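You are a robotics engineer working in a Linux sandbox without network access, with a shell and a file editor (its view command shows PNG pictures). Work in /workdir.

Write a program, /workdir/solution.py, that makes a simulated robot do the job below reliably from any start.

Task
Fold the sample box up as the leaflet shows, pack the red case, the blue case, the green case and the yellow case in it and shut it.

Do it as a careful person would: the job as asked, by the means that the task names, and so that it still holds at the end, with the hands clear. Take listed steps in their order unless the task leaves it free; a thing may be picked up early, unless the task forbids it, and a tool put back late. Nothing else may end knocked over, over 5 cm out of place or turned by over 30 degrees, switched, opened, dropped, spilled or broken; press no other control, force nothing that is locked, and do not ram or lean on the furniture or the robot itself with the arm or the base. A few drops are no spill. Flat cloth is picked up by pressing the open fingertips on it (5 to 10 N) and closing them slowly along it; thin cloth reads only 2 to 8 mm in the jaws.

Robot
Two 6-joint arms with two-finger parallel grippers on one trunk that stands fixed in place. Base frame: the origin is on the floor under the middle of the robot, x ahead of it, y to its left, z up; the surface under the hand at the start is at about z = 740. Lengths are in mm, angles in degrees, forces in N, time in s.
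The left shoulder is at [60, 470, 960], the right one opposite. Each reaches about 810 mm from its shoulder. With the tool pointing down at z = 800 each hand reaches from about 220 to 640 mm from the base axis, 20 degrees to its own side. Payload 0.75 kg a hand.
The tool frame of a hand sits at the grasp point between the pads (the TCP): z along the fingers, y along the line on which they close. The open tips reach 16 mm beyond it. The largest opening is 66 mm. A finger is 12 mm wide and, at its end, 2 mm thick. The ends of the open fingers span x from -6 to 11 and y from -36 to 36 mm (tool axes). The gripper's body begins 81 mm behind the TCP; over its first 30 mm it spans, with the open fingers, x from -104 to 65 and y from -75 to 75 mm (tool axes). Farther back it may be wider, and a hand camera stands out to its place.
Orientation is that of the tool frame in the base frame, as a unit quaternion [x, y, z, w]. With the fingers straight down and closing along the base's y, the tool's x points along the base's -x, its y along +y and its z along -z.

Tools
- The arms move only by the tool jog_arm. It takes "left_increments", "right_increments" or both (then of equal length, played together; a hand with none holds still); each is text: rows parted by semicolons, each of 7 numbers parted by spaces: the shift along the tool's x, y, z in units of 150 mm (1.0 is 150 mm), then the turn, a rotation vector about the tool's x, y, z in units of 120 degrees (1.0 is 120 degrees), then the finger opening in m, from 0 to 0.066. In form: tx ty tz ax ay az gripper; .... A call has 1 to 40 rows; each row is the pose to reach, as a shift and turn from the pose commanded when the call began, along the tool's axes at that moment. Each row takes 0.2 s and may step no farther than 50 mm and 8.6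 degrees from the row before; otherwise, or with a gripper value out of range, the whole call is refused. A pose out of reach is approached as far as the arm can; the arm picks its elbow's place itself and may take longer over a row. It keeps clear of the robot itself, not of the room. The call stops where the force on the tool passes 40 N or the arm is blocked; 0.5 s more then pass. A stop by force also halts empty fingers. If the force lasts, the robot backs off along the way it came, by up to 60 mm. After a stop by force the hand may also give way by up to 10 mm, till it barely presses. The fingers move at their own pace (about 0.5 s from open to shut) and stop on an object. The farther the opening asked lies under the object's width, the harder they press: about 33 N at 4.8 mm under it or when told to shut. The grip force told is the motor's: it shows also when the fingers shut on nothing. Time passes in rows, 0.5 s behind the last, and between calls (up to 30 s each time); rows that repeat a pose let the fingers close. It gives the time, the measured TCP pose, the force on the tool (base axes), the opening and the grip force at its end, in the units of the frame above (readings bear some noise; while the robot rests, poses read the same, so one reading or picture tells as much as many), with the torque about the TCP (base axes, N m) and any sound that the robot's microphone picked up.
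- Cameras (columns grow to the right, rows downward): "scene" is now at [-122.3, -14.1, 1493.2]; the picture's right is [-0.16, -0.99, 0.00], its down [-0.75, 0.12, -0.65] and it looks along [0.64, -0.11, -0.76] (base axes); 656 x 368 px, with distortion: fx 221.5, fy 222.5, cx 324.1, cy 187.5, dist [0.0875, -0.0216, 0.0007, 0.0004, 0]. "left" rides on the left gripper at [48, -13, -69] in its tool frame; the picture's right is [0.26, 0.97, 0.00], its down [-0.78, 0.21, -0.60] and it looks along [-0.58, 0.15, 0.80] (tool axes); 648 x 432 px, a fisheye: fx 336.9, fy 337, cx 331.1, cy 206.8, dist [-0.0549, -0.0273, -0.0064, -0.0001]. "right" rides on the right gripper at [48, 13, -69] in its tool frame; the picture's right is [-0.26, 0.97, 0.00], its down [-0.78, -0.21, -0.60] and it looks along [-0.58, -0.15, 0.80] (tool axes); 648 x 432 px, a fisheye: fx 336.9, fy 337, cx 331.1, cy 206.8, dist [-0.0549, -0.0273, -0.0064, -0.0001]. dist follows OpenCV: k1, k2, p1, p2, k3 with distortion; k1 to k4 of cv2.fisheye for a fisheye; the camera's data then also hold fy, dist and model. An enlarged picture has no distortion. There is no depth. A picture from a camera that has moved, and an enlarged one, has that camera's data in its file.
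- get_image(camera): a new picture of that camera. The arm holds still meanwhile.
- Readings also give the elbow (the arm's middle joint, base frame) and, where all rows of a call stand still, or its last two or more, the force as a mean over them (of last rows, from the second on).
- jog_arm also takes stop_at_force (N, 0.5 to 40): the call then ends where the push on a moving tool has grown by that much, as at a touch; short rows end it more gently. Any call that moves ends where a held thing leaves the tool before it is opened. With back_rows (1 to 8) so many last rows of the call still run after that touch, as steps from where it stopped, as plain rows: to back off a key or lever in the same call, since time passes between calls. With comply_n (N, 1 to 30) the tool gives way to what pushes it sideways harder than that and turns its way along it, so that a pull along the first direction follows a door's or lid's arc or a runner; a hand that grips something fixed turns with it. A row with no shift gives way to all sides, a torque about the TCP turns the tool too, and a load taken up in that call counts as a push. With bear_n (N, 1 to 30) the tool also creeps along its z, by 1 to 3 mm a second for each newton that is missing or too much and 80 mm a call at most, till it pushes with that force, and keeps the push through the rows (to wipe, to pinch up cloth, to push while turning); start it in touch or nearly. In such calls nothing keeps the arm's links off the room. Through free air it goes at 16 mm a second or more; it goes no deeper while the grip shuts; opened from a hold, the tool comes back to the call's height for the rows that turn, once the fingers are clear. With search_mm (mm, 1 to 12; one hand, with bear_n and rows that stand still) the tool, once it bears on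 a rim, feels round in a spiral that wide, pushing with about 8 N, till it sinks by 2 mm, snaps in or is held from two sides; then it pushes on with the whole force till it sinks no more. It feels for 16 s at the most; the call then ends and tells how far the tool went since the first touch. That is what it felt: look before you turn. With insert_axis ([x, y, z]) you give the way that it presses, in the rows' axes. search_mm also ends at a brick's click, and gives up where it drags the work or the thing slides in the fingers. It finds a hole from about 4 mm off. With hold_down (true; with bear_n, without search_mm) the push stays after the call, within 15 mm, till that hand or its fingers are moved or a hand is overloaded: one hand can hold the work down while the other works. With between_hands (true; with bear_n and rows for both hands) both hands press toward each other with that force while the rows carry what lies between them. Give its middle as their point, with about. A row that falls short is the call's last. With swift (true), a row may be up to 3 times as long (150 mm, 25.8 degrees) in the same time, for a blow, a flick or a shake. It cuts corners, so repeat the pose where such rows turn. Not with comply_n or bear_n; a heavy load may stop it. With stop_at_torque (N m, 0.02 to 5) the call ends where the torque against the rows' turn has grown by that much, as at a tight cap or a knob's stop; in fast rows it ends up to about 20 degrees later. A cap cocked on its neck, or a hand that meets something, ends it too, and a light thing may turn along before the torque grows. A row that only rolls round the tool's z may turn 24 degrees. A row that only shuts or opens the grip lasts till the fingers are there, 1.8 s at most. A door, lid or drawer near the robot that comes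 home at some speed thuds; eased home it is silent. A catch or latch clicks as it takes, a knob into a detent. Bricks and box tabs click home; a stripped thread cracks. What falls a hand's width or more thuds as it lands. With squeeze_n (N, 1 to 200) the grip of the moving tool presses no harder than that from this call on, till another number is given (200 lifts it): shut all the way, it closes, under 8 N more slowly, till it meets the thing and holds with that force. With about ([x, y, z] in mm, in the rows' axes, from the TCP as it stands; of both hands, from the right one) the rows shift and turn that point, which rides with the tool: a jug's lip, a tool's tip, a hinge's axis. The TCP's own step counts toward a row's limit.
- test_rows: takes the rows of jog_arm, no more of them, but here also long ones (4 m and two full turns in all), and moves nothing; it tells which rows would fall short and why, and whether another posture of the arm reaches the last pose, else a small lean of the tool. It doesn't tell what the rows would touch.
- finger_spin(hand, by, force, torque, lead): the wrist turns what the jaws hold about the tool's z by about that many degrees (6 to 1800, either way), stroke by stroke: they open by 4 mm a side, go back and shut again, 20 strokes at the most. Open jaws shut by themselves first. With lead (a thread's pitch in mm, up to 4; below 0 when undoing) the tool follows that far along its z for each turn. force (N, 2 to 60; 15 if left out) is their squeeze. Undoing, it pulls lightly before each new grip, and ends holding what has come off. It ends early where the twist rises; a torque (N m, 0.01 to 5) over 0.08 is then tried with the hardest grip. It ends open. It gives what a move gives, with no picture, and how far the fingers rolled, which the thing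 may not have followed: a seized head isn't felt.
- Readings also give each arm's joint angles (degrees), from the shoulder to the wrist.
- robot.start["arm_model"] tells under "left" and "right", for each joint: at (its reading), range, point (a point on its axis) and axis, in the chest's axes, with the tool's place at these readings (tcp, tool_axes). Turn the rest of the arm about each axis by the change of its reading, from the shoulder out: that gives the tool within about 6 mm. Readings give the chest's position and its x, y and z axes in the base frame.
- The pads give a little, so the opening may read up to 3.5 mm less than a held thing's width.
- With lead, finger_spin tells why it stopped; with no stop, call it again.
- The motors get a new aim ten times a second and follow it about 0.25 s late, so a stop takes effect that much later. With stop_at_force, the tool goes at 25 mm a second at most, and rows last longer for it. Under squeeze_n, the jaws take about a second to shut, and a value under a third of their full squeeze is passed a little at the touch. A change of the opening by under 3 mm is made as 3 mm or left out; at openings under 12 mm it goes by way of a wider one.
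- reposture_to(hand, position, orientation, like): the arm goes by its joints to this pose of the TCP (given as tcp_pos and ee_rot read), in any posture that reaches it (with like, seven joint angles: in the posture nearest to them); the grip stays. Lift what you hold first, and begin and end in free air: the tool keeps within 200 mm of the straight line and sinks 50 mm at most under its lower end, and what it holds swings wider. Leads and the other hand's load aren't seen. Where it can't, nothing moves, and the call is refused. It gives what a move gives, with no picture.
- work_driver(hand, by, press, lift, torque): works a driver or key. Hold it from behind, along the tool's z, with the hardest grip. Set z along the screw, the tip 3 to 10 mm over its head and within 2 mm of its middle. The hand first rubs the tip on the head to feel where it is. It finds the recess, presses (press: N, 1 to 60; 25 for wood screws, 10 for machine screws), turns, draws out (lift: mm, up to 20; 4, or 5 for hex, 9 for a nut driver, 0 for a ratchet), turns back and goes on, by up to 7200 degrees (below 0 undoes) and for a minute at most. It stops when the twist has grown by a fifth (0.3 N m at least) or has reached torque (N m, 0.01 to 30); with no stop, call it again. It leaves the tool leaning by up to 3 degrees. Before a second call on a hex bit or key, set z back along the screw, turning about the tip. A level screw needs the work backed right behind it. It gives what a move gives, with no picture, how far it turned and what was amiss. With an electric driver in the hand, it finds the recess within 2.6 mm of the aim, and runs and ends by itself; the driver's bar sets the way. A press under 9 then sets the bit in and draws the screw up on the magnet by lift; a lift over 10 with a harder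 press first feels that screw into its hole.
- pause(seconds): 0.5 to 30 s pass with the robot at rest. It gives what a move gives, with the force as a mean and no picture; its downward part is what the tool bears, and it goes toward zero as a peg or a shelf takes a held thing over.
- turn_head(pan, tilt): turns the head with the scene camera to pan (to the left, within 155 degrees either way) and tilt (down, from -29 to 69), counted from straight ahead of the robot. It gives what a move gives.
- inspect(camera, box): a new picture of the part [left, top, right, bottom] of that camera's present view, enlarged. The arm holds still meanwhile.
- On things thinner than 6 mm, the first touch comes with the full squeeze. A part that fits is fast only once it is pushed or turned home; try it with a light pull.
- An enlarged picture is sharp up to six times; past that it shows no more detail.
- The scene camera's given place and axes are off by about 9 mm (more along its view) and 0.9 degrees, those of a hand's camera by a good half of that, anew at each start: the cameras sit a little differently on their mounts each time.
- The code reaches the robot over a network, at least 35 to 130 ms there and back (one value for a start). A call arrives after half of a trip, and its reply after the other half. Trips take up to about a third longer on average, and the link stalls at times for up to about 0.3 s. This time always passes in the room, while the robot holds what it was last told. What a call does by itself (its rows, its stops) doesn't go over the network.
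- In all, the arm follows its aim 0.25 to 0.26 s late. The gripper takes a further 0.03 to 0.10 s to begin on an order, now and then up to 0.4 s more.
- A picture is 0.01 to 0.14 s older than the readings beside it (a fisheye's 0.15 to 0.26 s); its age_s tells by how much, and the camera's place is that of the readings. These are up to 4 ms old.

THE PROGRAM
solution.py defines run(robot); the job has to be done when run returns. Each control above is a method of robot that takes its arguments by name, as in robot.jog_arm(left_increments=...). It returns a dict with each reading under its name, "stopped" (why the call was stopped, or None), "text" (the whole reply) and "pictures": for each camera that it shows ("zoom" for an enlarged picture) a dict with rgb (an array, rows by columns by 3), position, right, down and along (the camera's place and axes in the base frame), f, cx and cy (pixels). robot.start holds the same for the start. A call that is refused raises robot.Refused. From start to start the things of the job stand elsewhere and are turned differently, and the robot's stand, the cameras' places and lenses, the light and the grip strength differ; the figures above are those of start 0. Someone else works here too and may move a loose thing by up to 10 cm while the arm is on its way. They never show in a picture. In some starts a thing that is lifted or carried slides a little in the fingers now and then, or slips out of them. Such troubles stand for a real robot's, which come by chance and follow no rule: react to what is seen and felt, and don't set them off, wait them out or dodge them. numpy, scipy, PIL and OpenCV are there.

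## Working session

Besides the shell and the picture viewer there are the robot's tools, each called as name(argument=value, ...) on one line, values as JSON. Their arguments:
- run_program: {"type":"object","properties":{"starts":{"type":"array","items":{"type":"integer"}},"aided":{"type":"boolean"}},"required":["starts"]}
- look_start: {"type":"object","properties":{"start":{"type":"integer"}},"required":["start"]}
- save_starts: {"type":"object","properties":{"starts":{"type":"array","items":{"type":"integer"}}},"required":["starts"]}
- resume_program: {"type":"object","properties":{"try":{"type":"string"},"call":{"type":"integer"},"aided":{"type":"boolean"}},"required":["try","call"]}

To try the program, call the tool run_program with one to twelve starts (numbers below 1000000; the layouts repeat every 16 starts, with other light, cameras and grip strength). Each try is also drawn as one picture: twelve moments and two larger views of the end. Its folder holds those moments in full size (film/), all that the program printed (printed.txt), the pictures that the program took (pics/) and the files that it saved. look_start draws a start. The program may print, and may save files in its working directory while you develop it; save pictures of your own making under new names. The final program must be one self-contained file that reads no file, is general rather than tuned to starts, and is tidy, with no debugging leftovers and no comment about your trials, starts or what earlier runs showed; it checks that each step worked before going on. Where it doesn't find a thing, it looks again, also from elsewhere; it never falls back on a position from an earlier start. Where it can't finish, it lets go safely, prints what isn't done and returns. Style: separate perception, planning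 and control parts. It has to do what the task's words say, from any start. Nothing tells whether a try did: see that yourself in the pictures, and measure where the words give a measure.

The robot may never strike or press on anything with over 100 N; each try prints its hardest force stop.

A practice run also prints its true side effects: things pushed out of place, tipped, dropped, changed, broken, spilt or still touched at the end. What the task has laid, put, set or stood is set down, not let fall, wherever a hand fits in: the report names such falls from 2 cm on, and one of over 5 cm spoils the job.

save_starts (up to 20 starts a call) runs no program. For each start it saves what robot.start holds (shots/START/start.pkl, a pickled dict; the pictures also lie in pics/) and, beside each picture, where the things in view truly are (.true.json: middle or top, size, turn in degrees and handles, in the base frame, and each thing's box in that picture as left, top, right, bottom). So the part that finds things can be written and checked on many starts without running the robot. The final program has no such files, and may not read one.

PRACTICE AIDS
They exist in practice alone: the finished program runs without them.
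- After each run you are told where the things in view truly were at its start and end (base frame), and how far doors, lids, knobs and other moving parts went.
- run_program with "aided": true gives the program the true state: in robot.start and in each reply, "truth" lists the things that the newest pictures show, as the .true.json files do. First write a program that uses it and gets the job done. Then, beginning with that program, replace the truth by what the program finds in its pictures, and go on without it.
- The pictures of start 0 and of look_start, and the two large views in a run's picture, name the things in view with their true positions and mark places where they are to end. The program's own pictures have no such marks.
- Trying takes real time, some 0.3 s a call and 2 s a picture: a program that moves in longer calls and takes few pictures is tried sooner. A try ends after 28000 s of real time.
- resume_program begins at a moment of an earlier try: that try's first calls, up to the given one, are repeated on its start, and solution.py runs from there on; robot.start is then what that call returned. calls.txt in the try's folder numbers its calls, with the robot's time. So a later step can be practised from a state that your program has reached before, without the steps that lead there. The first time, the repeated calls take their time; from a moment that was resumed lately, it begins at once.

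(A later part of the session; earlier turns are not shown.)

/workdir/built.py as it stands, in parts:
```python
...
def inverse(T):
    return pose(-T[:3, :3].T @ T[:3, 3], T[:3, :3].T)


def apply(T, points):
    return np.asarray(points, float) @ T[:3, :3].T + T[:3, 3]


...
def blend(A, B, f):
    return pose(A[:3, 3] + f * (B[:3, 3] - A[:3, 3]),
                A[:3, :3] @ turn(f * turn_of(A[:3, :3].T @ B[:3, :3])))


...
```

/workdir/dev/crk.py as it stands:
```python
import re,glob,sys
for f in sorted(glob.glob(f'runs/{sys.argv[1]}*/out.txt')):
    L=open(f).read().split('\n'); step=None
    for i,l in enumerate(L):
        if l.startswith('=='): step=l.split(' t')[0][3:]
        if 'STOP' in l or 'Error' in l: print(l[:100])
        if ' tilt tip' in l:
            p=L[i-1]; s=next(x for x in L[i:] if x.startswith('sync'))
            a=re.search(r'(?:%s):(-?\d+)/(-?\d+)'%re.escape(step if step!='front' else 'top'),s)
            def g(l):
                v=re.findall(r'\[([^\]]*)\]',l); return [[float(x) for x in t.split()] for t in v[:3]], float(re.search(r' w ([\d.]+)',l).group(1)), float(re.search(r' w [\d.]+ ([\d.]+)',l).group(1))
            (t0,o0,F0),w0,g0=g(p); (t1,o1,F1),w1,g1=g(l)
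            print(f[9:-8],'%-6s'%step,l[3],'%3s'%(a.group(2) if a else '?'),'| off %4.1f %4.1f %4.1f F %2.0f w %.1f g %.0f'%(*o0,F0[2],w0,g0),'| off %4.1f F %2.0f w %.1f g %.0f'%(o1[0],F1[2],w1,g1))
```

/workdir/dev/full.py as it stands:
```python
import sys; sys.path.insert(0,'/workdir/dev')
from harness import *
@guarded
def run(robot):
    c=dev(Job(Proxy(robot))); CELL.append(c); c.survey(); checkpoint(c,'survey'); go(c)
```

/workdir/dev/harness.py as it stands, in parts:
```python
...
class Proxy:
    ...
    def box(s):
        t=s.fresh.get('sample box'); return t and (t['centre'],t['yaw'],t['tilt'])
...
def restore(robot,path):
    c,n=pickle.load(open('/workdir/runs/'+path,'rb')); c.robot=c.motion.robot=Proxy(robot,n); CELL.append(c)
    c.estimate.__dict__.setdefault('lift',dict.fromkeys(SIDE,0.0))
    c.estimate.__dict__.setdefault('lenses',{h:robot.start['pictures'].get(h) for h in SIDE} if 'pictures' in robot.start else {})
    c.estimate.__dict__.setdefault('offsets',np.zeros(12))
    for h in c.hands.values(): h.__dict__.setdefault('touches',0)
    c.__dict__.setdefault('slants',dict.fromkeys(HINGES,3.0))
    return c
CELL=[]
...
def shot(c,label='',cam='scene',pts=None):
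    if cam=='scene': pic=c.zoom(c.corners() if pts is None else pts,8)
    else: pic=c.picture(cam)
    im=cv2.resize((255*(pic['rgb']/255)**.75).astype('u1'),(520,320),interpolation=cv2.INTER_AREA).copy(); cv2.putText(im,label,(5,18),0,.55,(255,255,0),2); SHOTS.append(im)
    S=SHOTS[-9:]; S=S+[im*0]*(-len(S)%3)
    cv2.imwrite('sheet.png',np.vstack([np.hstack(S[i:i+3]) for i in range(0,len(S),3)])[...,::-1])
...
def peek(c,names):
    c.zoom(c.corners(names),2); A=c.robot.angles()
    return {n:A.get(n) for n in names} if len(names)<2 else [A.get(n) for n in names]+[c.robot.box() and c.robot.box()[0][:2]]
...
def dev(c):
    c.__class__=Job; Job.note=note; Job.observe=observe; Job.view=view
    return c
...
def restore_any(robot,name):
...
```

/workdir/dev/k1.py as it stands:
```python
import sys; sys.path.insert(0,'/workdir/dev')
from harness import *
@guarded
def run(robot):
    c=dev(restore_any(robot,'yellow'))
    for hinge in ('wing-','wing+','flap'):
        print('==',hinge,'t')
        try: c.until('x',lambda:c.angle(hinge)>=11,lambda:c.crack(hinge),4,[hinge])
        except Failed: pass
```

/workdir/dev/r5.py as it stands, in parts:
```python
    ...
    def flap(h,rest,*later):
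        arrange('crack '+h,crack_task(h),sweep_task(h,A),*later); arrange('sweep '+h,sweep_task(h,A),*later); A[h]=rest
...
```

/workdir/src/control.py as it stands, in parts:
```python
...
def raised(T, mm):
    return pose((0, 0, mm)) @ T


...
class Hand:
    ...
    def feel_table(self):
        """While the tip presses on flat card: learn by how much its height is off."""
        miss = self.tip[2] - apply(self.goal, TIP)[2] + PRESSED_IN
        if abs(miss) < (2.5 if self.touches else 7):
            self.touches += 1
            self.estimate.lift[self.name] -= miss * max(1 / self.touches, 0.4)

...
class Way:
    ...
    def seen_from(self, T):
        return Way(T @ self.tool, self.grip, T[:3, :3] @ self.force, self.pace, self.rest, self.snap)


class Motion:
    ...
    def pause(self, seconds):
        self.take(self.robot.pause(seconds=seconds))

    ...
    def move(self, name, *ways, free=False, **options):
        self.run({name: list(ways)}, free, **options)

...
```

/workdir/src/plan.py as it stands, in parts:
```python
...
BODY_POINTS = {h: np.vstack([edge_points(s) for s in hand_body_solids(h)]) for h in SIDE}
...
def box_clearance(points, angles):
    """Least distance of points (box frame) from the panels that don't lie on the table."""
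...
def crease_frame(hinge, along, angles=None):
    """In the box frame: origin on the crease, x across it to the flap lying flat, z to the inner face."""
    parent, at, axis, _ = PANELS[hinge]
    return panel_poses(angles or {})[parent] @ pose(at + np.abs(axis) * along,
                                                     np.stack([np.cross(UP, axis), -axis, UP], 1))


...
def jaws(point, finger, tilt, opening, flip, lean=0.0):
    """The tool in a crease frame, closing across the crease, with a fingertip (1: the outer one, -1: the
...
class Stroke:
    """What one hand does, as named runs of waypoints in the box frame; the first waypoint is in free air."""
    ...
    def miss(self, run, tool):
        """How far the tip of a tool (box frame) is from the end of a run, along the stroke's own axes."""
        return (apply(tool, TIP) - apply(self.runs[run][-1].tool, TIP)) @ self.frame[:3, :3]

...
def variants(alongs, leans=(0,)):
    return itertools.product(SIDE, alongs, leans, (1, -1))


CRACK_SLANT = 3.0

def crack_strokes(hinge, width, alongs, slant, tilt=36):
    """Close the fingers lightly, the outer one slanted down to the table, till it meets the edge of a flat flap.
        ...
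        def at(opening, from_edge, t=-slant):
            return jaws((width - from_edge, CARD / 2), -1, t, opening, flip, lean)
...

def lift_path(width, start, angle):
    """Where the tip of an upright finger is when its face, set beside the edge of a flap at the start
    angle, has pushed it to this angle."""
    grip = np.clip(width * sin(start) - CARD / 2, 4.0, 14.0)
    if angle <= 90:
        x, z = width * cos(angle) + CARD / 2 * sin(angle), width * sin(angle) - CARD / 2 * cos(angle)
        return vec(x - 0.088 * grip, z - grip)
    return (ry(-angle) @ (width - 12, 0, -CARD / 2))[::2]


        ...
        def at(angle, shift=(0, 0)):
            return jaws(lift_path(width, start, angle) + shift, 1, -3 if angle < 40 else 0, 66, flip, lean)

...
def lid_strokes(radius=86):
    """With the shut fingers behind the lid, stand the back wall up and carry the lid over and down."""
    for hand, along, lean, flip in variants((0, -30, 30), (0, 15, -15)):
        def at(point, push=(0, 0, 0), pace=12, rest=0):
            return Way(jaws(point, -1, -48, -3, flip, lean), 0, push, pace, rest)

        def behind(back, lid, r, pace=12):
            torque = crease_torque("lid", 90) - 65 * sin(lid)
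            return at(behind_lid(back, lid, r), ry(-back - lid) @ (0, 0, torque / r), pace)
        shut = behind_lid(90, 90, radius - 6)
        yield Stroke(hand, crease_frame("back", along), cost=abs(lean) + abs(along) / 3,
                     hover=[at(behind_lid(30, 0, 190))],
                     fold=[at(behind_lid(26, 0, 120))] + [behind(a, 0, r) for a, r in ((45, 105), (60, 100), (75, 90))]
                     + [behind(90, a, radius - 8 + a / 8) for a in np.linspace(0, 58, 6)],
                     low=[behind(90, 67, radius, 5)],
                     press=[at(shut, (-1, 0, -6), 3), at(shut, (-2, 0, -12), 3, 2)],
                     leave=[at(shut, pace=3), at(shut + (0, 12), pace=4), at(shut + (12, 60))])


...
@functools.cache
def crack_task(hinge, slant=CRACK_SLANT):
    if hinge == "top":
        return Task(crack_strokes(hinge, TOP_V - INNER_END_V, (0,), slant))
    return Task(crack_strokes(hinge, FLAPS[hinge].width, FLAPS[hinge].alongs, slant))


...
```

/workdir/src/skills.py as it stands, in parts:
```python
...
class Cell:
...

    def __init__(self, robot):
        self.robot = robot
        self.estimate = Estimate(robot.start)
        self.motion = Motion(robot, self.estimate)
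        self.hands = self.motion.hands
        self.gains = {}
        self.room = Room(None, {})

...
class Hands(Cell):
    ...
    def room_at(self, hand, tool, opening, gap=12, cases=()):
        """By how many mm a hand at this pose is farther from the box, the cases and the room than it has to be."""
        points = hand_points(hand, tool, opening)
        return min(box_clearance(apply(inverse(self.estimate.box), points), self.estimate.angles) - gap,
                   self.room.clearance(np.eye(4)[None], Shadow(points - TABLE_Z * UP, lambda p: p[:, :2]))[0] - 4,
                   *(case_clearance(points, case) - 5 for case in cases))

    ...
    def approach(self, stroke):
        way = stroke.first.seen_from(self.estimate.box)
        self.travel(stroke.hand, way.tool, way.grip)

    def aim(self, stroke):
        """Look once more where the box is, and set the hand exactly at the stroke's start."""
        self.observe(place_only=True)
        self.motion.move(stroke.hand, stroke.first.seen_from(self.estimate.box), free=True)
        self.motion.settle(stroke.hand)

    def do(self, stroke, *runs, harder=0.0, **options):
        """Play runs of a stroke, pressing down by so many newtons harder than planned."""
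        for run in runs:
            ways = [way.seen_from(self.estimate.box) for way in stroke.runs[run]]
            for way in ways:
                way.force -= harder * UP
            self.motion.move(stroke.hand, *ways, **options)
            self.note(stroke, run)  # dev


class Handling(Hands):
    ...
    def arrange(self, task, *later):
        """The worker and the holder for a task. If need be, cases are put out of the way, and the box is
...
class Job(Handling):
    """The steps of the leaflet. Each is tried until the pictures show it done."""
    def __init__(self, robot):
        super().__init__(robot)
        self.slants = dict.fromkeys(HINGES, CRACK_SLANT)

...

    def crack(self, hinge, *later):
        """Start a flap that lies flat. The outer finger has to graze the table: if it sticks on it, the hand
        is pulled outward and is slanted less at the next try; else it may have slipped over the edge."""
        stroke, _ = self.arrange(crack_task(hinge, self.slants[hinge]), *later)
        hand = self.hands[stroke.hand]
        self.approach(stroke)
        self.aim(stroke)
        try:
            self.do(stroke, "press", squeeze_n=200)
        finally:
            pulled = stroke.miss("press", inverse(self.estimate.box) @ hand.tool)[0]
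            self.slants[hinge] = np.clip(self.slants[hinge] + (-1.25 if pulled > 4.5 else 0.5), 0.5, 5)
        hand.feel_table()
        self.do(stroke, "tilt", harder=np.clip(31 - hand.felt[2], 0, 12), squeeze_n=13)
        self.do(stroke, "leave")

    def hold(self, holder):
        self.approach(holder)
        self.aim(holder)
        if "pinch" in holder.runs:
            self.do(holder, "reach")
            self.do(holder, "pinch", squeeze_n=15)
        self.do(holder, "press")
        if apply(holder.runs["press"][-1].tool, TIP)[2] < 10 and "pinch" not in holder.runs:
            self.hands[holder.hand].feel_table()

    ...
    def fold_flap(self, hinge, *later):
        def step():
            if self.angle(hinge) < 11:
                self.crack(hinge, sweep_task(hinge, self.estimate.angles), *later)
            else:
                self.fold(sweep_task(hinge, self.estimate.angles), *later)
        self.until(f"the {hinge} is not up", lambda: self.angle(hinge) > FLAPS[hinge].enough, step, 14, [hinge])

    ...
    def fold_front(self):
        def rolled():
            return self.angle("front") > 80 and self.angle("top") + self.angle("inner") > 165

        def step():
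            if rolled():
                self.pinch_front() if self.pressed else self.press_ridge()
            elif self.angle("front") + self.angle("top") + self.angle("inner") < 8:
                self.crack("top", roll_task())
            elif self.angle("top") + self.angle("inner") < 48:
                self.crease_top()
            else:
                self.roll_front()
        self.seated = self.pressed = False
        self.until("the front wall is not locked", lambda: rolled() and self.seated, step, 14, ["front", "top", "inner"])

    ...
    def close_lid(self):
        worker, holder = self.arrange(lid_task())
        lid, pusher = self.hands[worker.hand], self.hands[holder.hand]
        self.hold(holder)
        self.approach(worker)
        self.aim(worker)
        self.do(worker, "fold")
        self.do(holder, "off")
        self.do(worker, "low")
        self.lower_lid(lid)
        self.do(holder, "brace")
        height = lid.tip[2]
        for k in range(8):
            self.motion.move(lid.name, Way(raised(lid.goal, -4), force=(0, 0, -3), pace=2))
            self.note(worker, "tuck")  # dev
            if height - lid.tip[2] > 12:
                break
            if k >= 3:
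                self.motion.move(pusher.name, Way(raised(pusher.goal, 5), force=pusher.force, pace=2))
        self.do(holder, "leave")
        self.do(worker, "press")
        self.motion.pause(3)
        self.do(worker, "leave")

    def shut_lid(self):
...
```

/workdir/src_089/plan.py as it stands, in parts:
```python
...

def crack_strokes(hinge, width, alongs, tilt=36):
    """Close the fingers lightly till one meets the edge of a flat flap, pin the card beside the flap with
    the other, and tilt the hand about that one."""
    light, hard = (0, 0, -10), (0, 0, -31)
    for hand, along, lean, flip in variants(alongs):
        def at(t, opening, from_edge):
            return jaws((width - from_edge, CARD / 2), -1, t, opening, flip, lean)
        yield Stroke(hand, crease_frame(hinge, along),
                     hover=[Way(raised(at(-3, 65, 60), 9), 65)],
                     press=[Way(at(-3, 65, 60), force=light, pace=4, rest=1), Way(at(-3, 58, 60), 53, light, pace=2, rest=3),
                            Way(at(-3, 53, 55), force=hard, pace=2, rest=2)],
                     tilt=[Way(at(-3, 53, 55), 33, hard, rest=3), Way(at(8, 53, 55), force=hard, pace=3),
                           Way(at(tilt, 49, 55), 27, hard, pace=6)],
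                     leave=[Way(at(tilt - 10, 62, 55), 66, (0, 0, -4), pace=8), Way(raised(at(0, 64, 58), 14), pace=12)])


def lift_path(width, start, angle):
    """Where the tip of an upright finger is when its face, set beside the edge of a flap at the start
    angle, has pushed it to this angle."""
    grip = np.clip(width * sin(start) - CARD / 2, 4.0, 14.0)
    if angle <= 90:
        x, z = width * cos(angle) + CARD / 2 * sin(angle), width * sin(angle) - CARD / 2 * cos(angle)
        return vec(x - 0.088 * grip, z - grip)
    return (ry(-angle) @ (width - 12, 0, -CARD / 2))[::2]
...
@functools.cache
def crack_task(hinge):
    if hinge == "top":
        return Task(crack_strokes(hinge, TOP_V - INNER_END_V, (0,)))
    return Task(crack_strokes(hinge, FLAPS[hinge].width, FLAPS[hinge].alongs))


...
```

```bash
cd /workdir; python3 - <<'E'
s=open('src/plan.py').read()
a=s.index('CRACK_SLANT = 3.0'); b=s.index('def lift_path')
s=s[:a]+'''def crack_strokes(hinge, width, alongs, tilt=36):
    """Set the outer finger on the table and draw it against the edge of a flat flap. Close bit by bit while
    the inner one comes down and pins the card beside the flap; then tilt the hand about the inner one."""
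    hard = (0, 0, -30)
    for hand, along, lean, flip in variants(alongs):
        def outer(beyond, slant=5.0, opening=66):
            return jaws((width + beyond, -CARD / 2), 1, -slant, opening, flip, lean)

        def inner(t, opening):
            return jaws((width - 58, CARD / 2), -1, t, opening, flip, lean)
        yield Stroke(hand, crease_frame(hinge, along),
                     hover=[Way(raised(outer(7), 9), 66)],
                     touch=[Way(outer(7), force=(0, 0, -8), pace=4, rest=1)],
                     draw=[Way(outer(-3), force=(-2, 0, -8), pace=2.5)],
                     press=[Way(outer(0), force=(-3, 0, -18), pace=8, rest=1), Way(outer(0), force=hard, rest=2)],
                     tilt=[Way(outer(0, slant, opening), opening, hard, rest=2, snap=True)
                           for slant, opening in ((4, 62.5), (3.2, 59), (2.4, 55.5), (1.6, 52))]
                     + [Way(inner(0, 58), 32, hard, rest=1, snap=True), Way(inner(12, 57), force=hard, pace=2.5),
                        Way(inner(tilt, 51), force=hard, pace=6)],
                     leave=[Way(inner(tilt - 10, 64), 66, (0, 0, -4), pace=8), Way(raised(outer(6, 0), 17), pace=12)])


'''+s[b:]
s=s.replace('''def crack_task(hinge, slant=CRACK_SLANT):''','def crack_task(hinge):').replace(', (0,), slant))',', (0,)))').replace('.alongs, slant))','.alongs))')
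open('src/plan.py','w').write(s)
s=open('src/skills.py').read()
a=s.index('    def crack(self'); b=s.index('    def hold(self')
s=s[:a]+'''    def crack(self, hinge, *later):
        """Start a flap that lies flat. The finger has met its edge once it has pushed the box along a little."""
        stroke, _ = self.arrange(crack_task(hinge), *later)
        est, hand = self.estimate, self.hands[stroke.hand]
        outward = (est.box @ stroke.frame)[:3, 0]
        self.approach(stroke)
        self.aim(stroke)
        self.do(stroke, "touch")
        for pull in np.arange(0, 10, 1.5):
            self.do(stroke, "draw", push=-pull * outward)
            short = stroke.miss("draw", inverse(est.box) @ hand.tool)[0]
            if short < 0.5:
                break
        est.x[est.BOX] += min(short - 3, 0) * outward
        self.do(stroke, "press")
        hand.feel_table()
        self.do(stroke, "tilt", push=np.clip(hand.felt[2] - 28, -9, 4) * UP, squeeze_n=13)
        self.do(stroke, "leave")

'''+s[b:]
s=s.replace('''    def __init__(self, robot):
        super().__init__(robot)
        self.slants = dict.fromkeys(HINGES, CRACK_SLANT)

''','')
s=s.replace('''harder=0.0, **options):
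        """Play runs of a stroke, pressing down by so many newtons harder than planned."""''','''push=0.0, **options):
        """Play runs of a stroke, with a force (base axes) on top of the planned one."""''').replace('way.force -= harder * UP','way.force += push')
open('src/skills.py','w').write(s)
s=open('dev/harness.py').read()
s=s.replace("    c.__dict__.setdefault('slants',dict.fromkeys(HINGES,3.0))\n","")
open('dev/harness.py','w').write(s)
s=open('dev/crk.py').read()
s=s.replace("print(f[9:-8],","n=0\n            while ' draw ' in L[i-2-n]: n+=1\n            print(f[9:-8],'draws',n,'%4.1f'%g(L[i-2])[0][1][0],")
open('dev/crk.py','w').write(s)
E
cd src; python3 -c "
from skills import *
print(len(crack_task('wing-').workers))"; cd ..; cp dev/k1.py solution.py
```

```text
12
```

resume_program(try="100_start9", call=600, aided=true)

```text
start 9: the program ran to its end; ended at 1297 s after 147 calls; force stops 0; side effects: none; picture: runs/108_start9/film.png
truly, at the start (base frame, mm): sample box middle [451.0, 26.0, 741.0], turned 5.0 degrees; red case middle [479.0, -271.0, 749.0], turned -61.0 degrees; sample box inside top [451.0, 28.0, 743.0], turned 5.0 degrees; blue case middle [523.0, -348.0, 749.0], turned -63.0 degrees; green case middle [418.0, 445.0, 749.0], turned 20.0 degrees; yellow case middle [337.0, 381.0, 749.0], turned -50.0 degrees; sample box left back ear middle [330.0, 116.0, 741.0], turned to 0.0 degrees (shut 90.0, open 0.0); sample box left lid wing middle [332.0, 214.0, 741.0], turned to 0.0 degrees (shut 90.0, open 0.0); sample box back wall middle [443.0, 125.0, 741.0], turned to -0.0 degrees (shut 90.0, open 0.0); sample box left front ear middle [345.0, -84.0, 741.0], turned to -0.0 degrees (shut 90.0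, open 0.0); sample box left side middle [337.0, 17.0, 741.0], turned to 0.0 degrees (shut 90.0, open 0.0); sample box lid middle [436.0, 219.0, 741.0], turned to 0.0 degrees (shut 90.0, open 0.0); sample box lid flap middle [429.0, 308.0, 741.0], turned to 0.0 degrees (shut 90.0, open 0.0); sample box front wall middle [459.0, -73.0, 741.0], turned to -0.0 degrees (shut 90.0, open 0.0); sample box wall top middle [461.0, -98.0, 741.0], turned to -0.0 degrees (shut 90.0, open 0.0); sample box inner wall middle [463.0, -124.0, 741.0], turned to 0.0 degrees (shut 90.0, open 0.0)
truly, at the end (base frame, mm): sample box middle [398.0, -51.0, 741.0], turned -5.0 degrees; red case middle [434.0, -76.0, 752.0], turned -2.0 degrees; sample box inside top [398.0, -49.0, 743.0], turned -5.0 degrees; blue case middle [357.0, -68.0, 752.0], turned -3.0 degrees; green case middle [437.0, -27.0, 752.0], turned -5.0 degrees; yellow case middle [361.0, -19.0, 752.0], turned -96.0 degrees; sample box lid flap middle [421.0, 230.0, 749.0], turned to 23.0 degrees (shut 90.0, open 0.0); sample box left lid wing middle [311.0, 153.0, 748.0], turned to 22.3 degrees (shut 90.0, open 0.0); sample box wall top middle [392.0, -124.0, 787.0], turned to 88.7 degrees (shut 90.0, open 0.0); sample box front wall middle [391.0, -127.0, 764.0], turned to 89.4 degrees (shut 90.0, open 0.0); sample box lid middle [414.0, 142.0, 742.0], turned to -0.0 degrees (shut 90.0, open 0.0); sample box inner wall middle [392.0, -120.0, 765.0], turned to 90.4 degrees (shut 90.0, open 0.0); sample box right lid wing middle [516.0, 136.0, 749.0], turned to 25.3 degrees (shut 90.0, open 0.0)
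truly, parts that move: sample box left back ear turns from 90 (shut) to 0 (open) degrees: 0 at the start, 0 to 91.7 on the way, 91.4 at the end; sample box left lid wing turns from 90 (shut) to 0 (open) degrees: 0 at the start, 0 to 50.8 on the way, 22.3 at the end; sample box back wall turns from 90 (shut) to 0 (open) degrees: -0 at the start, -0.1 to -0 on the way, 0 at the end; sample box left front ear turns from 90 (shut) to 0 (open) degrees: -0 at the start, -0 to 89.6 on the way, 89.6 at the end; sample box left side turns from 90 (shut) to 0 (open) degrees: 0 at the start, 0 to 89.2 on the way, 89.1 at the end; sample box lid turns from 90 (shut) to 0 (open) degrees: 0 at the start, -0.1 to 0.1 on the way, -0 at the end; sample box lid flap turns from 90 (shut) to 0 (open) degrees: 0 at the start, 0 to 52.2 on the way, 23 at the end; sample box front wall turns from 90 (shut) to 0 (open) degrees: -0 at the start, -0 to 89.4 on the way, 89.4 at the end
```

```bash
cd /workdir; python3 dev/crk.py 108; grep " touch \| draw " runs/108*/out.txt | cut -c1-110 | head -12
```

```text
start9 draws 5 -7.6 wing-  l   1 | off -0.6 -4.0 -0.5 F 22 w 65.5 g 0 | off -3.1 F 20 w 32.4 g 0
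start9 draws 4 -5.3 wing-  l   2 | off -0.1 -2.5 -0.5 F 23 w 65.1 g 0 | off -3.9 F 20 w 31.6 g 0
start9 draws 4 -0.7 wing-  l  22 | off -4.6 -3.3 -0.4 F 17 w 64.4 g 0 | off  2.5 F 28 w 41.0 g 8
start9 draws 4 -0.9 wing+  l  25 | off  0.1  2.0 -2.5 F 21 w 65.5 g 0 | off  1.6 F 20 w 38.2 g 7
start9 draws 5 -5.6 flap   l  23 | off  0.1  2.2 -1.2 F 26 w 65.5 g 0 | off  5.5 F 26 w 42.5 g 7
   l touch tip [13.7 -2.6  1.1] off [ 2.1 -2.6 -0.3] F [ 2.2 -2.1 11.7] w 65.9 0.1  
   l draw tip [11.9 -1.6  0.7] off [10.3 -1.6 -0.7] F [ 9.3 -4.9 12.6] w 65.9 0.1  
   l draw tip [10.6 -1.1  1. ] off [ 9.  -1.1 -0.4] F [ 8.2 -3.7 12.8] w 65.9 0.1  
   l draw tip [ 8.  -0.5  0.8] off [ 6.4 -0.5 -0.6] F [ 8.9 -2.1  9.8] w 65.9 0.3  
   l draw tip [ 4.4 -0.5  1.1] off [ 2.8 -0.5 -0.3] F [ 3.3 -0.5  0.6] w 65.9 0.0  
   l draw tip [-5.9 -4.4  1.9] off [-7.6 -4.4  0.5] F [ 1.2 -1.1  1.3] w 65.9 0.0  
   l touch tip [11.9 -0.5  1.4] off [ 0.3 -0.5 -0.1] F [-1.1 -1.   6.3] w 65.5 0.1  
   l draw tip [8.7 0.1 0.9] off [ 7.   0.1 -0.6] F [ 6.8 -1.2  9. ] w 65.9 0.4  
   l draw tip [6.6 0.2 0.9] off [ 4.9  0.2 -0.6] F [ 6.  -3.8  8.5] w 65.9 0.8  
   l draw tip [5.8 0.5 1. ] off [ 4.2  0.5 -0.5] F [ 7.7 -1.2  9.8] w 65.9 0.2  
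   l draw tip [-3.6 -2.6  1.6] off [-5.3 -2.6  0.1] F [ 0.9 -1.7  0. ] w 65.9 0.4  
   l touch tip [13.6 -2.8  1.2] off [ 1.9 -2.8 -0.3] F [ 0.6 -2.7  9.6] w 65.9 0.2  
```

```bash
cd /workdir; cat > solution.py <<'E'
import sys; sys.path.insert(0,'/workdir/dev')
from harness import *
def probe(c,hinge,stroke,stepwise):
    est=c.estimate; hand=H=c.hands[stroke.hand]; outward=(est.box@stroke.frame)[:3,0]
    R=(inverse(stroke.frame)@stroke.first.tool)[:3,:3]; f=int(np.sign(R[0,1]))
    def say(l):
        T=inverse(est.box@stroke.frame)@H.tool; o=apply(T,TIP+(0,f*H.width/2,0)); i=apply(T,TIP-(0,f*H.width/2,0))
        print('  %-6s t %5.1f w %.1f g %4.1f outer %5.1f %4.1f inner %5.1f %4.1f F %3.0f a'%(l,np.degrees(np.arcsin(T[2,1]*f)),H.width,c.motion.reply[H.name+'_grasp_force'],o[0],o[2],i[0],i[2],H.felt[2]),peek(c,[hinge])[hinge])
    c.aim(stroke); c.do(stroke,'touch')
    for pull in np.arange(0,10,1.5):
        c.do(stroke,'draw',push=-pull*outward)
        short=stroke.miss('draw',inverse(est.box)@hand.tool)[0]
        if short<0.5: break
    say('draw'); est.x[est.BOX]+=min(short-3,0)*outward
    c.do(stroke,'press'); say('press'); shot(c,'press',H.name)
    ways=[w.seen_from(est.box) for w in stroke.runs['tilt'][:6]]
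    ways[-1].tool=blend(ways[-2].tool,ways[-1].tool,0.45)
    if stepwise:
        for k,w in enumerate(ways): c.motion.move(H.name,w,squeeze_n=13); say(k)
    else: c.motion.move(H.name,*ways,squeeze_n=13); say('all')
    shot(c,'tilted',H.name)
    w=stroke.runs['leave'][-1].seen_from(est.box); c.motion.move(H.name,Way(H.goal,66,rest=2),w)
@guarded
def run(robot):
    c=dev(restore_any(robot,'yellow')); Job.note=lambda *a:None
    hinge='wing-'
    base,_=c.arrange(crack_task(hinge)); c.approach(base)
    for st in (0,0,1,0): probe(c,hinge,base,st)
E
```

```text
(no output)
```

resume_program(try="100_start9", call=600, aided=true)

```text
start 9: the program ran to its end; ended at 1147 s after 44 calls; force stops 1, the hardest at 40 N; side effects: flat box lid is still touched; picture: runs/109_start9/film.png
truly, at the start (base frame, mm): sample box middle [451.0, 26.0, 741.0], turned 5.0 degrees; red case middle [479.0, -271.0, 749.0], turned -61.0 degrees; sample box inside top [451.0, 28.0, 743.0], turned 5.0 degrees; blue case middle [523.0, -348.0, 749.0], turned -63.0 degrees; green case middle [418.0, 445.0, 749.0], turned 20.0 degrees; yellow case middle [337.0, 381.0, 749.0], turned -50.0 degrees; sample box left back ear middle [330.0, 116.0, 741.0], turned to 0.0 degrees (shut 90.0, open 0.0); sample box left lid wing middle [332.0, 214.0, 741.0], turned to 0.0 degrees (shut 90.0, open 0.0); sample box back wall middle [443.0, 125.0, 741.0], turned to -0.0 degrees (shut 90.0, open 0.0); sample box left front ear middle [345.0, -84.0, 741.0], turned to -0.0 degrees (shut 90.0, open 0.0); sample box left side middle [337.0, 17.0, 741.0], turned to 0.0 degrees (shut 90.0, open 0.0); sample box lid middle [436.0, 219.0, 741.0], turned to 0.0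 degrees (shut 90.0, open 0.0); sample box lid flap middle [429.0, 308.0, 741.0], turned to 0.0 degrees (shut 90.0, open 0.0); sample box front wall middle [459.0, -73.0, 741.0], turned to -0.0 degrees (shut 90.0, open 0.0); sample box wall top middle [461.0, -98.0, 741.0], turned to -0.0 degrees (shut 90.0, open 0.0); sample box inner wall middle [463.0, -124.0, 741.0], turned to 0.0 degrees (shut 90.0, open 0.0)
truly, at the end (base frame, mm): sample box middle [390.0, -26.0, 742.0], turned -3.0 degrees; red case middle [425.0, -51.0, 752.0], turned -2.0 degrees; sample box inside top [390.0, -25.0, 743.0], turned -3.0 degrees; blue case middle [349.0, -45.0, 752.0], turned -2.0 degrees; green case middle [428.0, -1.0, 752.0], turned -3.0 degrees; yellow case middle [352.0, 4.0, 752.0], turned -94.0 degrees; sample box left lid wing middle [297.0, 175.0, 742.0], turned to 0.9 degrees (shut 90.0, open 0.0); sample box lid middle [400.0, 167.0, 741.0], turned to 0.0 degrees (shut 90.0, open 0.0); sample box lid flap middle [405.0, 256.0, 742.0], turned to 0.4 degrees (shut 90.0, open 0.0); sample box left back ear middle [328.0, 50.0, 764.0], turned to 91.6 degrees (shut 90.0, open 0.0); sample box back wall middle [395.0, 73.0, 741.0], turned to -0.0 degrees (shut 90.0, open 0.0); sample box right lid wing middle [504.0, 164.0, 742.0], turned to 0.4 degrees (shut 90.0, open 0.0); sample box left side middle [299.0, -21.0, 764.0], turned to 89.1 degrees (shut 90.0, open 0.0); sample box right back ear middle [460.0, 47.0, 763.0], turned to 81.6 degrees (shut 90.0, open 0.0); sample box right side middle [481.0, -31.0, 764.0], turned to 91.6 degrees (shut 90.0, open 0.0); sample box inner wall middle [387.0, -96.0, 765.0], turned to 90.4 degrees (shut 90.0, open 0.0)
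truly, parts that move: sample box left back ear turns from 90 (shut) to 0 (open) degrees: 0 at the start, 0 to 91.7 on the way, 91.6 at the end; sample box left lid wing turns from 90 (shut) to 0 (open) degrees: 0 at the start, 0 to 12 on the way, 0.9 at the end; sample box back wall turns from 90 (shut) to 0 (open) degrees: -0 at the start, -0.1 to -0 on the way, -0 at the end; sample box left front ear turns from 90 (shut) to 0 (open) degrees: -0 at the start, -0 to 89.6 on the way, 89.6 at the end; sample box left side turns from 90 (shut) to 0 (open) degrees: 0 at the start, 0 to 89.2 on the way, 89.1 at the end; sample box lid turns from 90 (shut) to 0 (open) degrees: 0 at the start, 0 to 0.1 on the way, 0 at the end; sample box lid flap turns from 90 (shut) to 0 (open) degrees: 0 at the start, 0 to 0.4 on the way, 0.4 at the end; sample box front wall turns from 90 (shut) to 0 (open) degrees: -0 at the start, -0 to 89.4 on the way, 89.4 at the end
```

```bash
cd /workdir; cut -c1-150 runs/109*/out.txt | grep -v "leave\|CHECK"; ls runs/109*/pics | tail -5
```

```text
restored [(np.float64(3.6000000000001364), '100_start9/cp_yellow.pkl'), (np.float64(126.4800000000002), '089_start1/cp_yellow.pkl')]
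   slid to [391.  -15.6  -0.8] for [392.5 -20. ] -0.31 2 hands
sync 625 [384. -19.  -1.] err [1.3 0.6 0.1]  top:102/89 inner:77/90
  draw   t  -5.1 w 65.9 g  0.1 outer  30.1 -1.5 inner -35.5  4.3 F   9 a -0.0
  press  t  -4.8 w 65.5 g  0.0 outer  37.5 -1.7 inner -27.8  3.8 F  22 a -0.0
  all    t   5.4 w 53.4 g 10.7 outer  36.3  5.7 inner -16.9  0.6 F  22 a 11.9
Traceback (most recent call last):
  File "/workdir/dev/harness.py", line 54, in run
    try: f(robot)
         ~^^^^^^^
  File "solution.py", line 28, in run
    for st in (0,0,1,0): probe(c,hinge,base,st)
                         ~~~~~^^^^^^^^^^^^^^^^^
  File "solution.py", line 22, in probe
  File "/workdir/src/control.py", line 206, in move
    self.run({name: list(ways)}, free, **options)
    ~~~~~~~~^^^^^^^^^^^^^^^^^^^^^^^^^^^^^^^^^^^^^
  File "/workdir/src/control.py", line 164, in run
    self.play(poses, grips, options, carrying)
    ~~~~~~~~~^^^^^^^^^^^^^^^^^^^^^^^^^^^^^^^^^
  File "/workdir/src/control.py", line 197, in play
    raise Stopped(stopped)
control.Stopped: stopped in row 2 (left hand): the force on the tool passed its limit at 40 N (the readings are from after the stop); the commanded po

695_left.png
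697_zoom.json
697_zoom.png
698_left.json
698_left.png
```

```bash
cd /workdir; python3 - <<'E'
s=open('src/plan.py').read()
s=s.replace('''                     tilt=[Way(outer(0, slant, opening), opening, hard, rest=2, snap=True)
                           for slant, opening in ((4, 62.5), (3.2, 59), (2.4, 55.5), (1.6, 52))]
                     + [Way(inner(0, 58), 32, hard, rest=1, snap=True), Way(inner(12, 57), force=hard, pace=2.5),
                        Way(inner(tilt, 51), force=hard, pace=6)],
''','''                     lift=[Way(outer(0, slant, opening), opening, hard, rest=2, snap=True)
                           for slant, opening in ((3.8, 62.5), (2.8, 59), (1.8, 55.5))]
                     + [Way(inner(0, 58), 32, hard, rest=1, snap=True), Way(inner(16, 56), force=hard, pace=2.5)],
                     tilt=[Way(inner(tilt, 51), force=hard, pace=6)],
''')
open('src/plan.py','w').write(s)
s=open('src/skills.py').read()
s=s.replace('''        self.do(stroke, "tilt", push=np.clip(hand.felt[2] - 28, -9, 4) * UP, squeeze_n=13)
''','''        push = np.clip(hand.felt[2] - 28, -9, 4) * UP
        self.do(stroke, "lift", push=push, squeeze_n=20)
        self.do(stroke, "tilt", push=push, squeeze_n=11)
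''').replace('np.arange(0, 10, 1.5)','np.arange(2, 12, 1.5)')
open('src/skills.py','w').write(s)
s=open('dev/crk.py').read()
s=s.replace("p=L[i-1];","p=L[i-2];").replace("L[i-2-n]","L[i-3-n]").replace("g(L[i-2])","g(L[i-3])").replace("'| off %4.1f F %2.0f w","'| lift F %2.0f w %.1f g %.0f'%(g(L[i-1])[0][2][2],*g(L[i-1])[1:]),'| off %4.1f F %2.0f w")
open('dev/crk.py','w').write(s)
E
cp dev/k1.py solution.py
```

```text
(no output)
```

resume_program(try="100_start9", call=600, aided=true)

```text
start 9: the program ran to its end; ended at 1286 s after 148 calls; force stops 0; side effects: none; picture: runs/110_start9/film.png
truly, at the start (base frame, mm): sample box middle [451.0, 26.0, 741.0], turned 5.0 degrees; red case middle [479.0, -271.0, 749.0], turned -61.0 degrees; sample box inside top [451.0, 28.0, 743.0], turned 5.0 degrees; blue case middle [523.0, -348.0, 749.0], turned -63.0 degrees; green case middle [418.0, 445.0, 749.0], turned 20.0 degrees; yellow case middle [337.0, 381.0, 749.0], turned -50.0 degrees; sample box left back ear middle [330.0, 116.0, 741.0], turned to 0.0 degrees (shut 90.0, open 0.0); sample box left lid wing middle [332.0, 214.0, 741.0], turned to 0.0 degrees (shut 90.0, open 0.0); sample box back wall middle [443.0, 125.0, 741.0], turned to -0.0 degrees (shut 90.0, open 0.0); sample box left front ear middle [345.0, -84.0, 741.0], turned to -0.0 degrees (shut 90.0, open 0.0); sample box left side middle [337.0, 17.0, 741.0], turned to 0.0 degrees (shut 90.0, open 0.0); sample box lid middle [436.0, 219.0, 741.0], turned to 0.0 degrees (shut 90.0, open 0.0); sample box lid flap middle [429.0, 308.0, 741.0], turned to 0.0 degrees (shut 90.0, open 0.0); sample box front wall middle [459.0, -73.0, 741.0], turned to -0.0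 degrees (shut 90.0, open 0.0); sample box wall top middle [461.0, -98.0, 741.0], turned to -0.0 degrees (shut 90.0, open 0.0); sample box inner wall middle [463.0, -124.0, 741.0], turned to 0.0 degrees (shut 90.0, open 0.0)
truly, at the end (base frame, mm): sample box middle [395.0, -55.0, 741.0], turned -3.0 degrees; red case middle [429.0, -80.0, 752.0], turned -2.0 degrees; sample box inside top [395.0, -53.0, 743.0], turned -3.0 degrees; blue case middle [354.0, -74.0, 752.0], turned -1.0 degrees; green case middle [432.0, -31.0, 752.0], turned -3.0 degrees; yellow case middle [356.0, -26.0, 752.0], turned -93.0 degrees; sample box lid flap middle [409.0, 227.0, 746.0], turned to 15.1 degrees (shut 90.0, open 0.0); sample box left lid wing middle [302.0, 146.0, 747.0], turned to 19.5 degrees (shut 90.0, open 0.0); sample box wall top middle [391.0, -128.0, 787.0], turned to 88.7 degrees (shut 90.0, open 0.0); sample box front wall middle [391.0, -132.0, 764.0], turned to 89.3 degrees (shut 90.0, open 0.0); sample box lid middle [405.0, 138.0, 742.0], turned to 0.0 degrees (shut 90.0, open 0.0); sample box inner wall middle [391.0, -124.0, 765.0], turned to 90.4 degrees (shut 90.0, open 0.0); sample box right lid wing middle [508.0, 136.0, 747.0], turned to 18.1 degrees (shut 90.0, open 0.0); sample box left side middle [303.0, -50.0, 764.0], turned to 89.1 degrees (shut 90.0, open 0.0)
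truly, parts that move: sample box left back ear turns from 90 (shut) to 0 (open) degrees: 0 at the start, 0 to 91.7 on the way, 91.3 at the end; sample box left lid wing turns from 90 (shut) to 0 (open) degrees: 0 at the start, 0 to 48.3 on the way, 19.5 at the end; sample box back wall turns from 90 (shut) to 0 (open) degrees: -0 at the start, -0.1 to -0 on the way, 0 at the end; sample box left front ear turns from 90 (shut) to 0 (open) degrees: -0 at the start, -0 to 89.6 on the way, 89.6 at the end; sample box left side turns from 90 (shut) to 0 (open) degrees: 0 at the start, 0 to 89.2 on the way, 89.1 at the end; sample box lid turns from 90 (shut) to 0 (open) degrees: 0 at the start, -0.1 to 0.1 on the way, 0 at the end; sample box lid flap turns from 90 (shut) to 0 (open) degrees: 0 at the start, 0 to 40.7 on the way, 15.1 at the end; sample box front wall turns from 90 (shut) to 0 (open) degrees: -0 at the start, -0 to 89.4 on the way, 89.3 at the end
```

```bash
cd /workdir; python3 dev/crk.py 110
```

```text
start9 draws 3 -1.0 wing-  l   4 | off -2.4 -2.1 -0.2 F 17 w 65.1 g 0 | lift F 22 w 32.0 g 0 | off  1.4 F 24 w 30.4 g 0
start9 draws 4 -8.8 wing-  l  20 | off -0.0 -3.3 -0.6 F 22 w 65.5 g 0 | lift F 28 w 36.7 g 13 | off 12.5 F 27 w 35.5 g 8
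start9 draws 1  0.5 wing+  l   6 | off  0.1  0.7 -2.5 F 20 w 65.9 g 1 | lift F 27 w 32.8 g 0 | off -5.1 F 28 w 30.8 g 0
start9 draws 2 -0.3 wing+  l  18 | off  0.7  2.2 -1.7 F 24 w 65.5 g 0 | lift F 18 w 35.9 g 8 | off -1.5 F 17 w 34.3 g 5
start9 draws 3 -2.3 flap   l  15 | off -0.5  0.9 -0.6 F 23 w 65.1 g 0 | lift F 24 w 35.9 g 11 | off 12.3 F 26 w 34.3 g 9
```

```bash
cd /workdir; python3 - <<'E'
s=open('src/plan.py').read()
s=s.replace("Way(inner(16, 56), force=hard, pace=2.5)]","Way(inner(16, 56), force=hard, pace=3.3)]")
s=s.replace('''press=[at(shut, (-1, 0, -6), 3), at(shut, (-2, 0, -12), 3, 2)],''','''press=[at(shut, (-1, 0, 0), 3, 1)],''')
open('src/plan.py','w').write(s)
s=open('src/skills.py').read()
s=s.replace('push=push, squeeze_n=20','push=push, squeeze_n=16').replace('push=push, squeeze_n=11','push=push, squeeze_n=10')
s=s.replace('''        self.do(worker, "press")
        self.motion.pause(3)
        self.do(worker, "leave")
''','''        for force in range(3, 16, 2):
            self.do(worker, "press", push=-force * UP)
            if worker.miss("press", inverse(self.estimate.box) @ lid.tool)[2] < 0:
                break
        self.motion.pause(5)
        self.do(worker, "leave")
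''')
s=s.replace("FLAPS[hinge].enough, step, 14, [hinge])","FLAPS[hinge].enough, step, 20, [hinge])").replace('''self.seated, step, 14, ["front"''','''self.seated, step, 20, ["front"''')
s=s.replace('''        return min(box_clearance(apply(inverse(self.estimate.box), points), self.estimate.angles) - gap,
''','''        return min(box_clearance(apply(inverse(self.estimate.box), points), self.estimate.angles) - gap,
                   apply(tool, BODY_POINTS[hand])[:, 2].min() - TABLE_Z - 8,
''')
open('src/skills.py','w').write(s)
E
cp dev/full.py solution.py; cat > dev/sum.py <<'E'
import re,glob,sys
for f in sorted(glob.glob(f'runs/{sys.argv[1]}*/out.txt')):
    L=open(f).read().split('\n'); out=[]; cur=None
    for l in L:
        if l.startswith('=='): cur=[l.split(' t ')[0][3:].replace('front ear','fe').replace('back ear','be')]; out.append(cur)
        elif cur is None: continue
        elif 'STOP' in l: cur.append('STOP' if 'force' in l else 'STOP('+l[8:70]+')')
        elif ' tilt tip' in l: cur.append('c')
        elif 'slid to' in l: cur.append('s')
        elif '   grip ' in l: cur.append('g'+l.split()[1][0]+('!' if abs(float(l.split()[3])-40)>4 else ''))
        elif ' fold tip' in l: cur.append('F')
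        elif ' crease tip' in l: cur.append('cr')
        elif ' roll tip' in l: cur.append('R')
        elif ' rock tip' in l: cur.append('rock')
        elif 'stuck' in l: cur.append('stuck')
        if 'click' in l: cur.append('*')
    print(f[5:-8],' | '.join(' '.join(c) for c in out))
    print('    ',[l for l in L if l.startswith('sync')][-1][:150] if any(l.startswith('sync') for l in L) else '', *[l for l in L if 'Error' in l or l.startswith('geom.Failed') or l.startswith('control.')])
E
```

```text
(no output)
```

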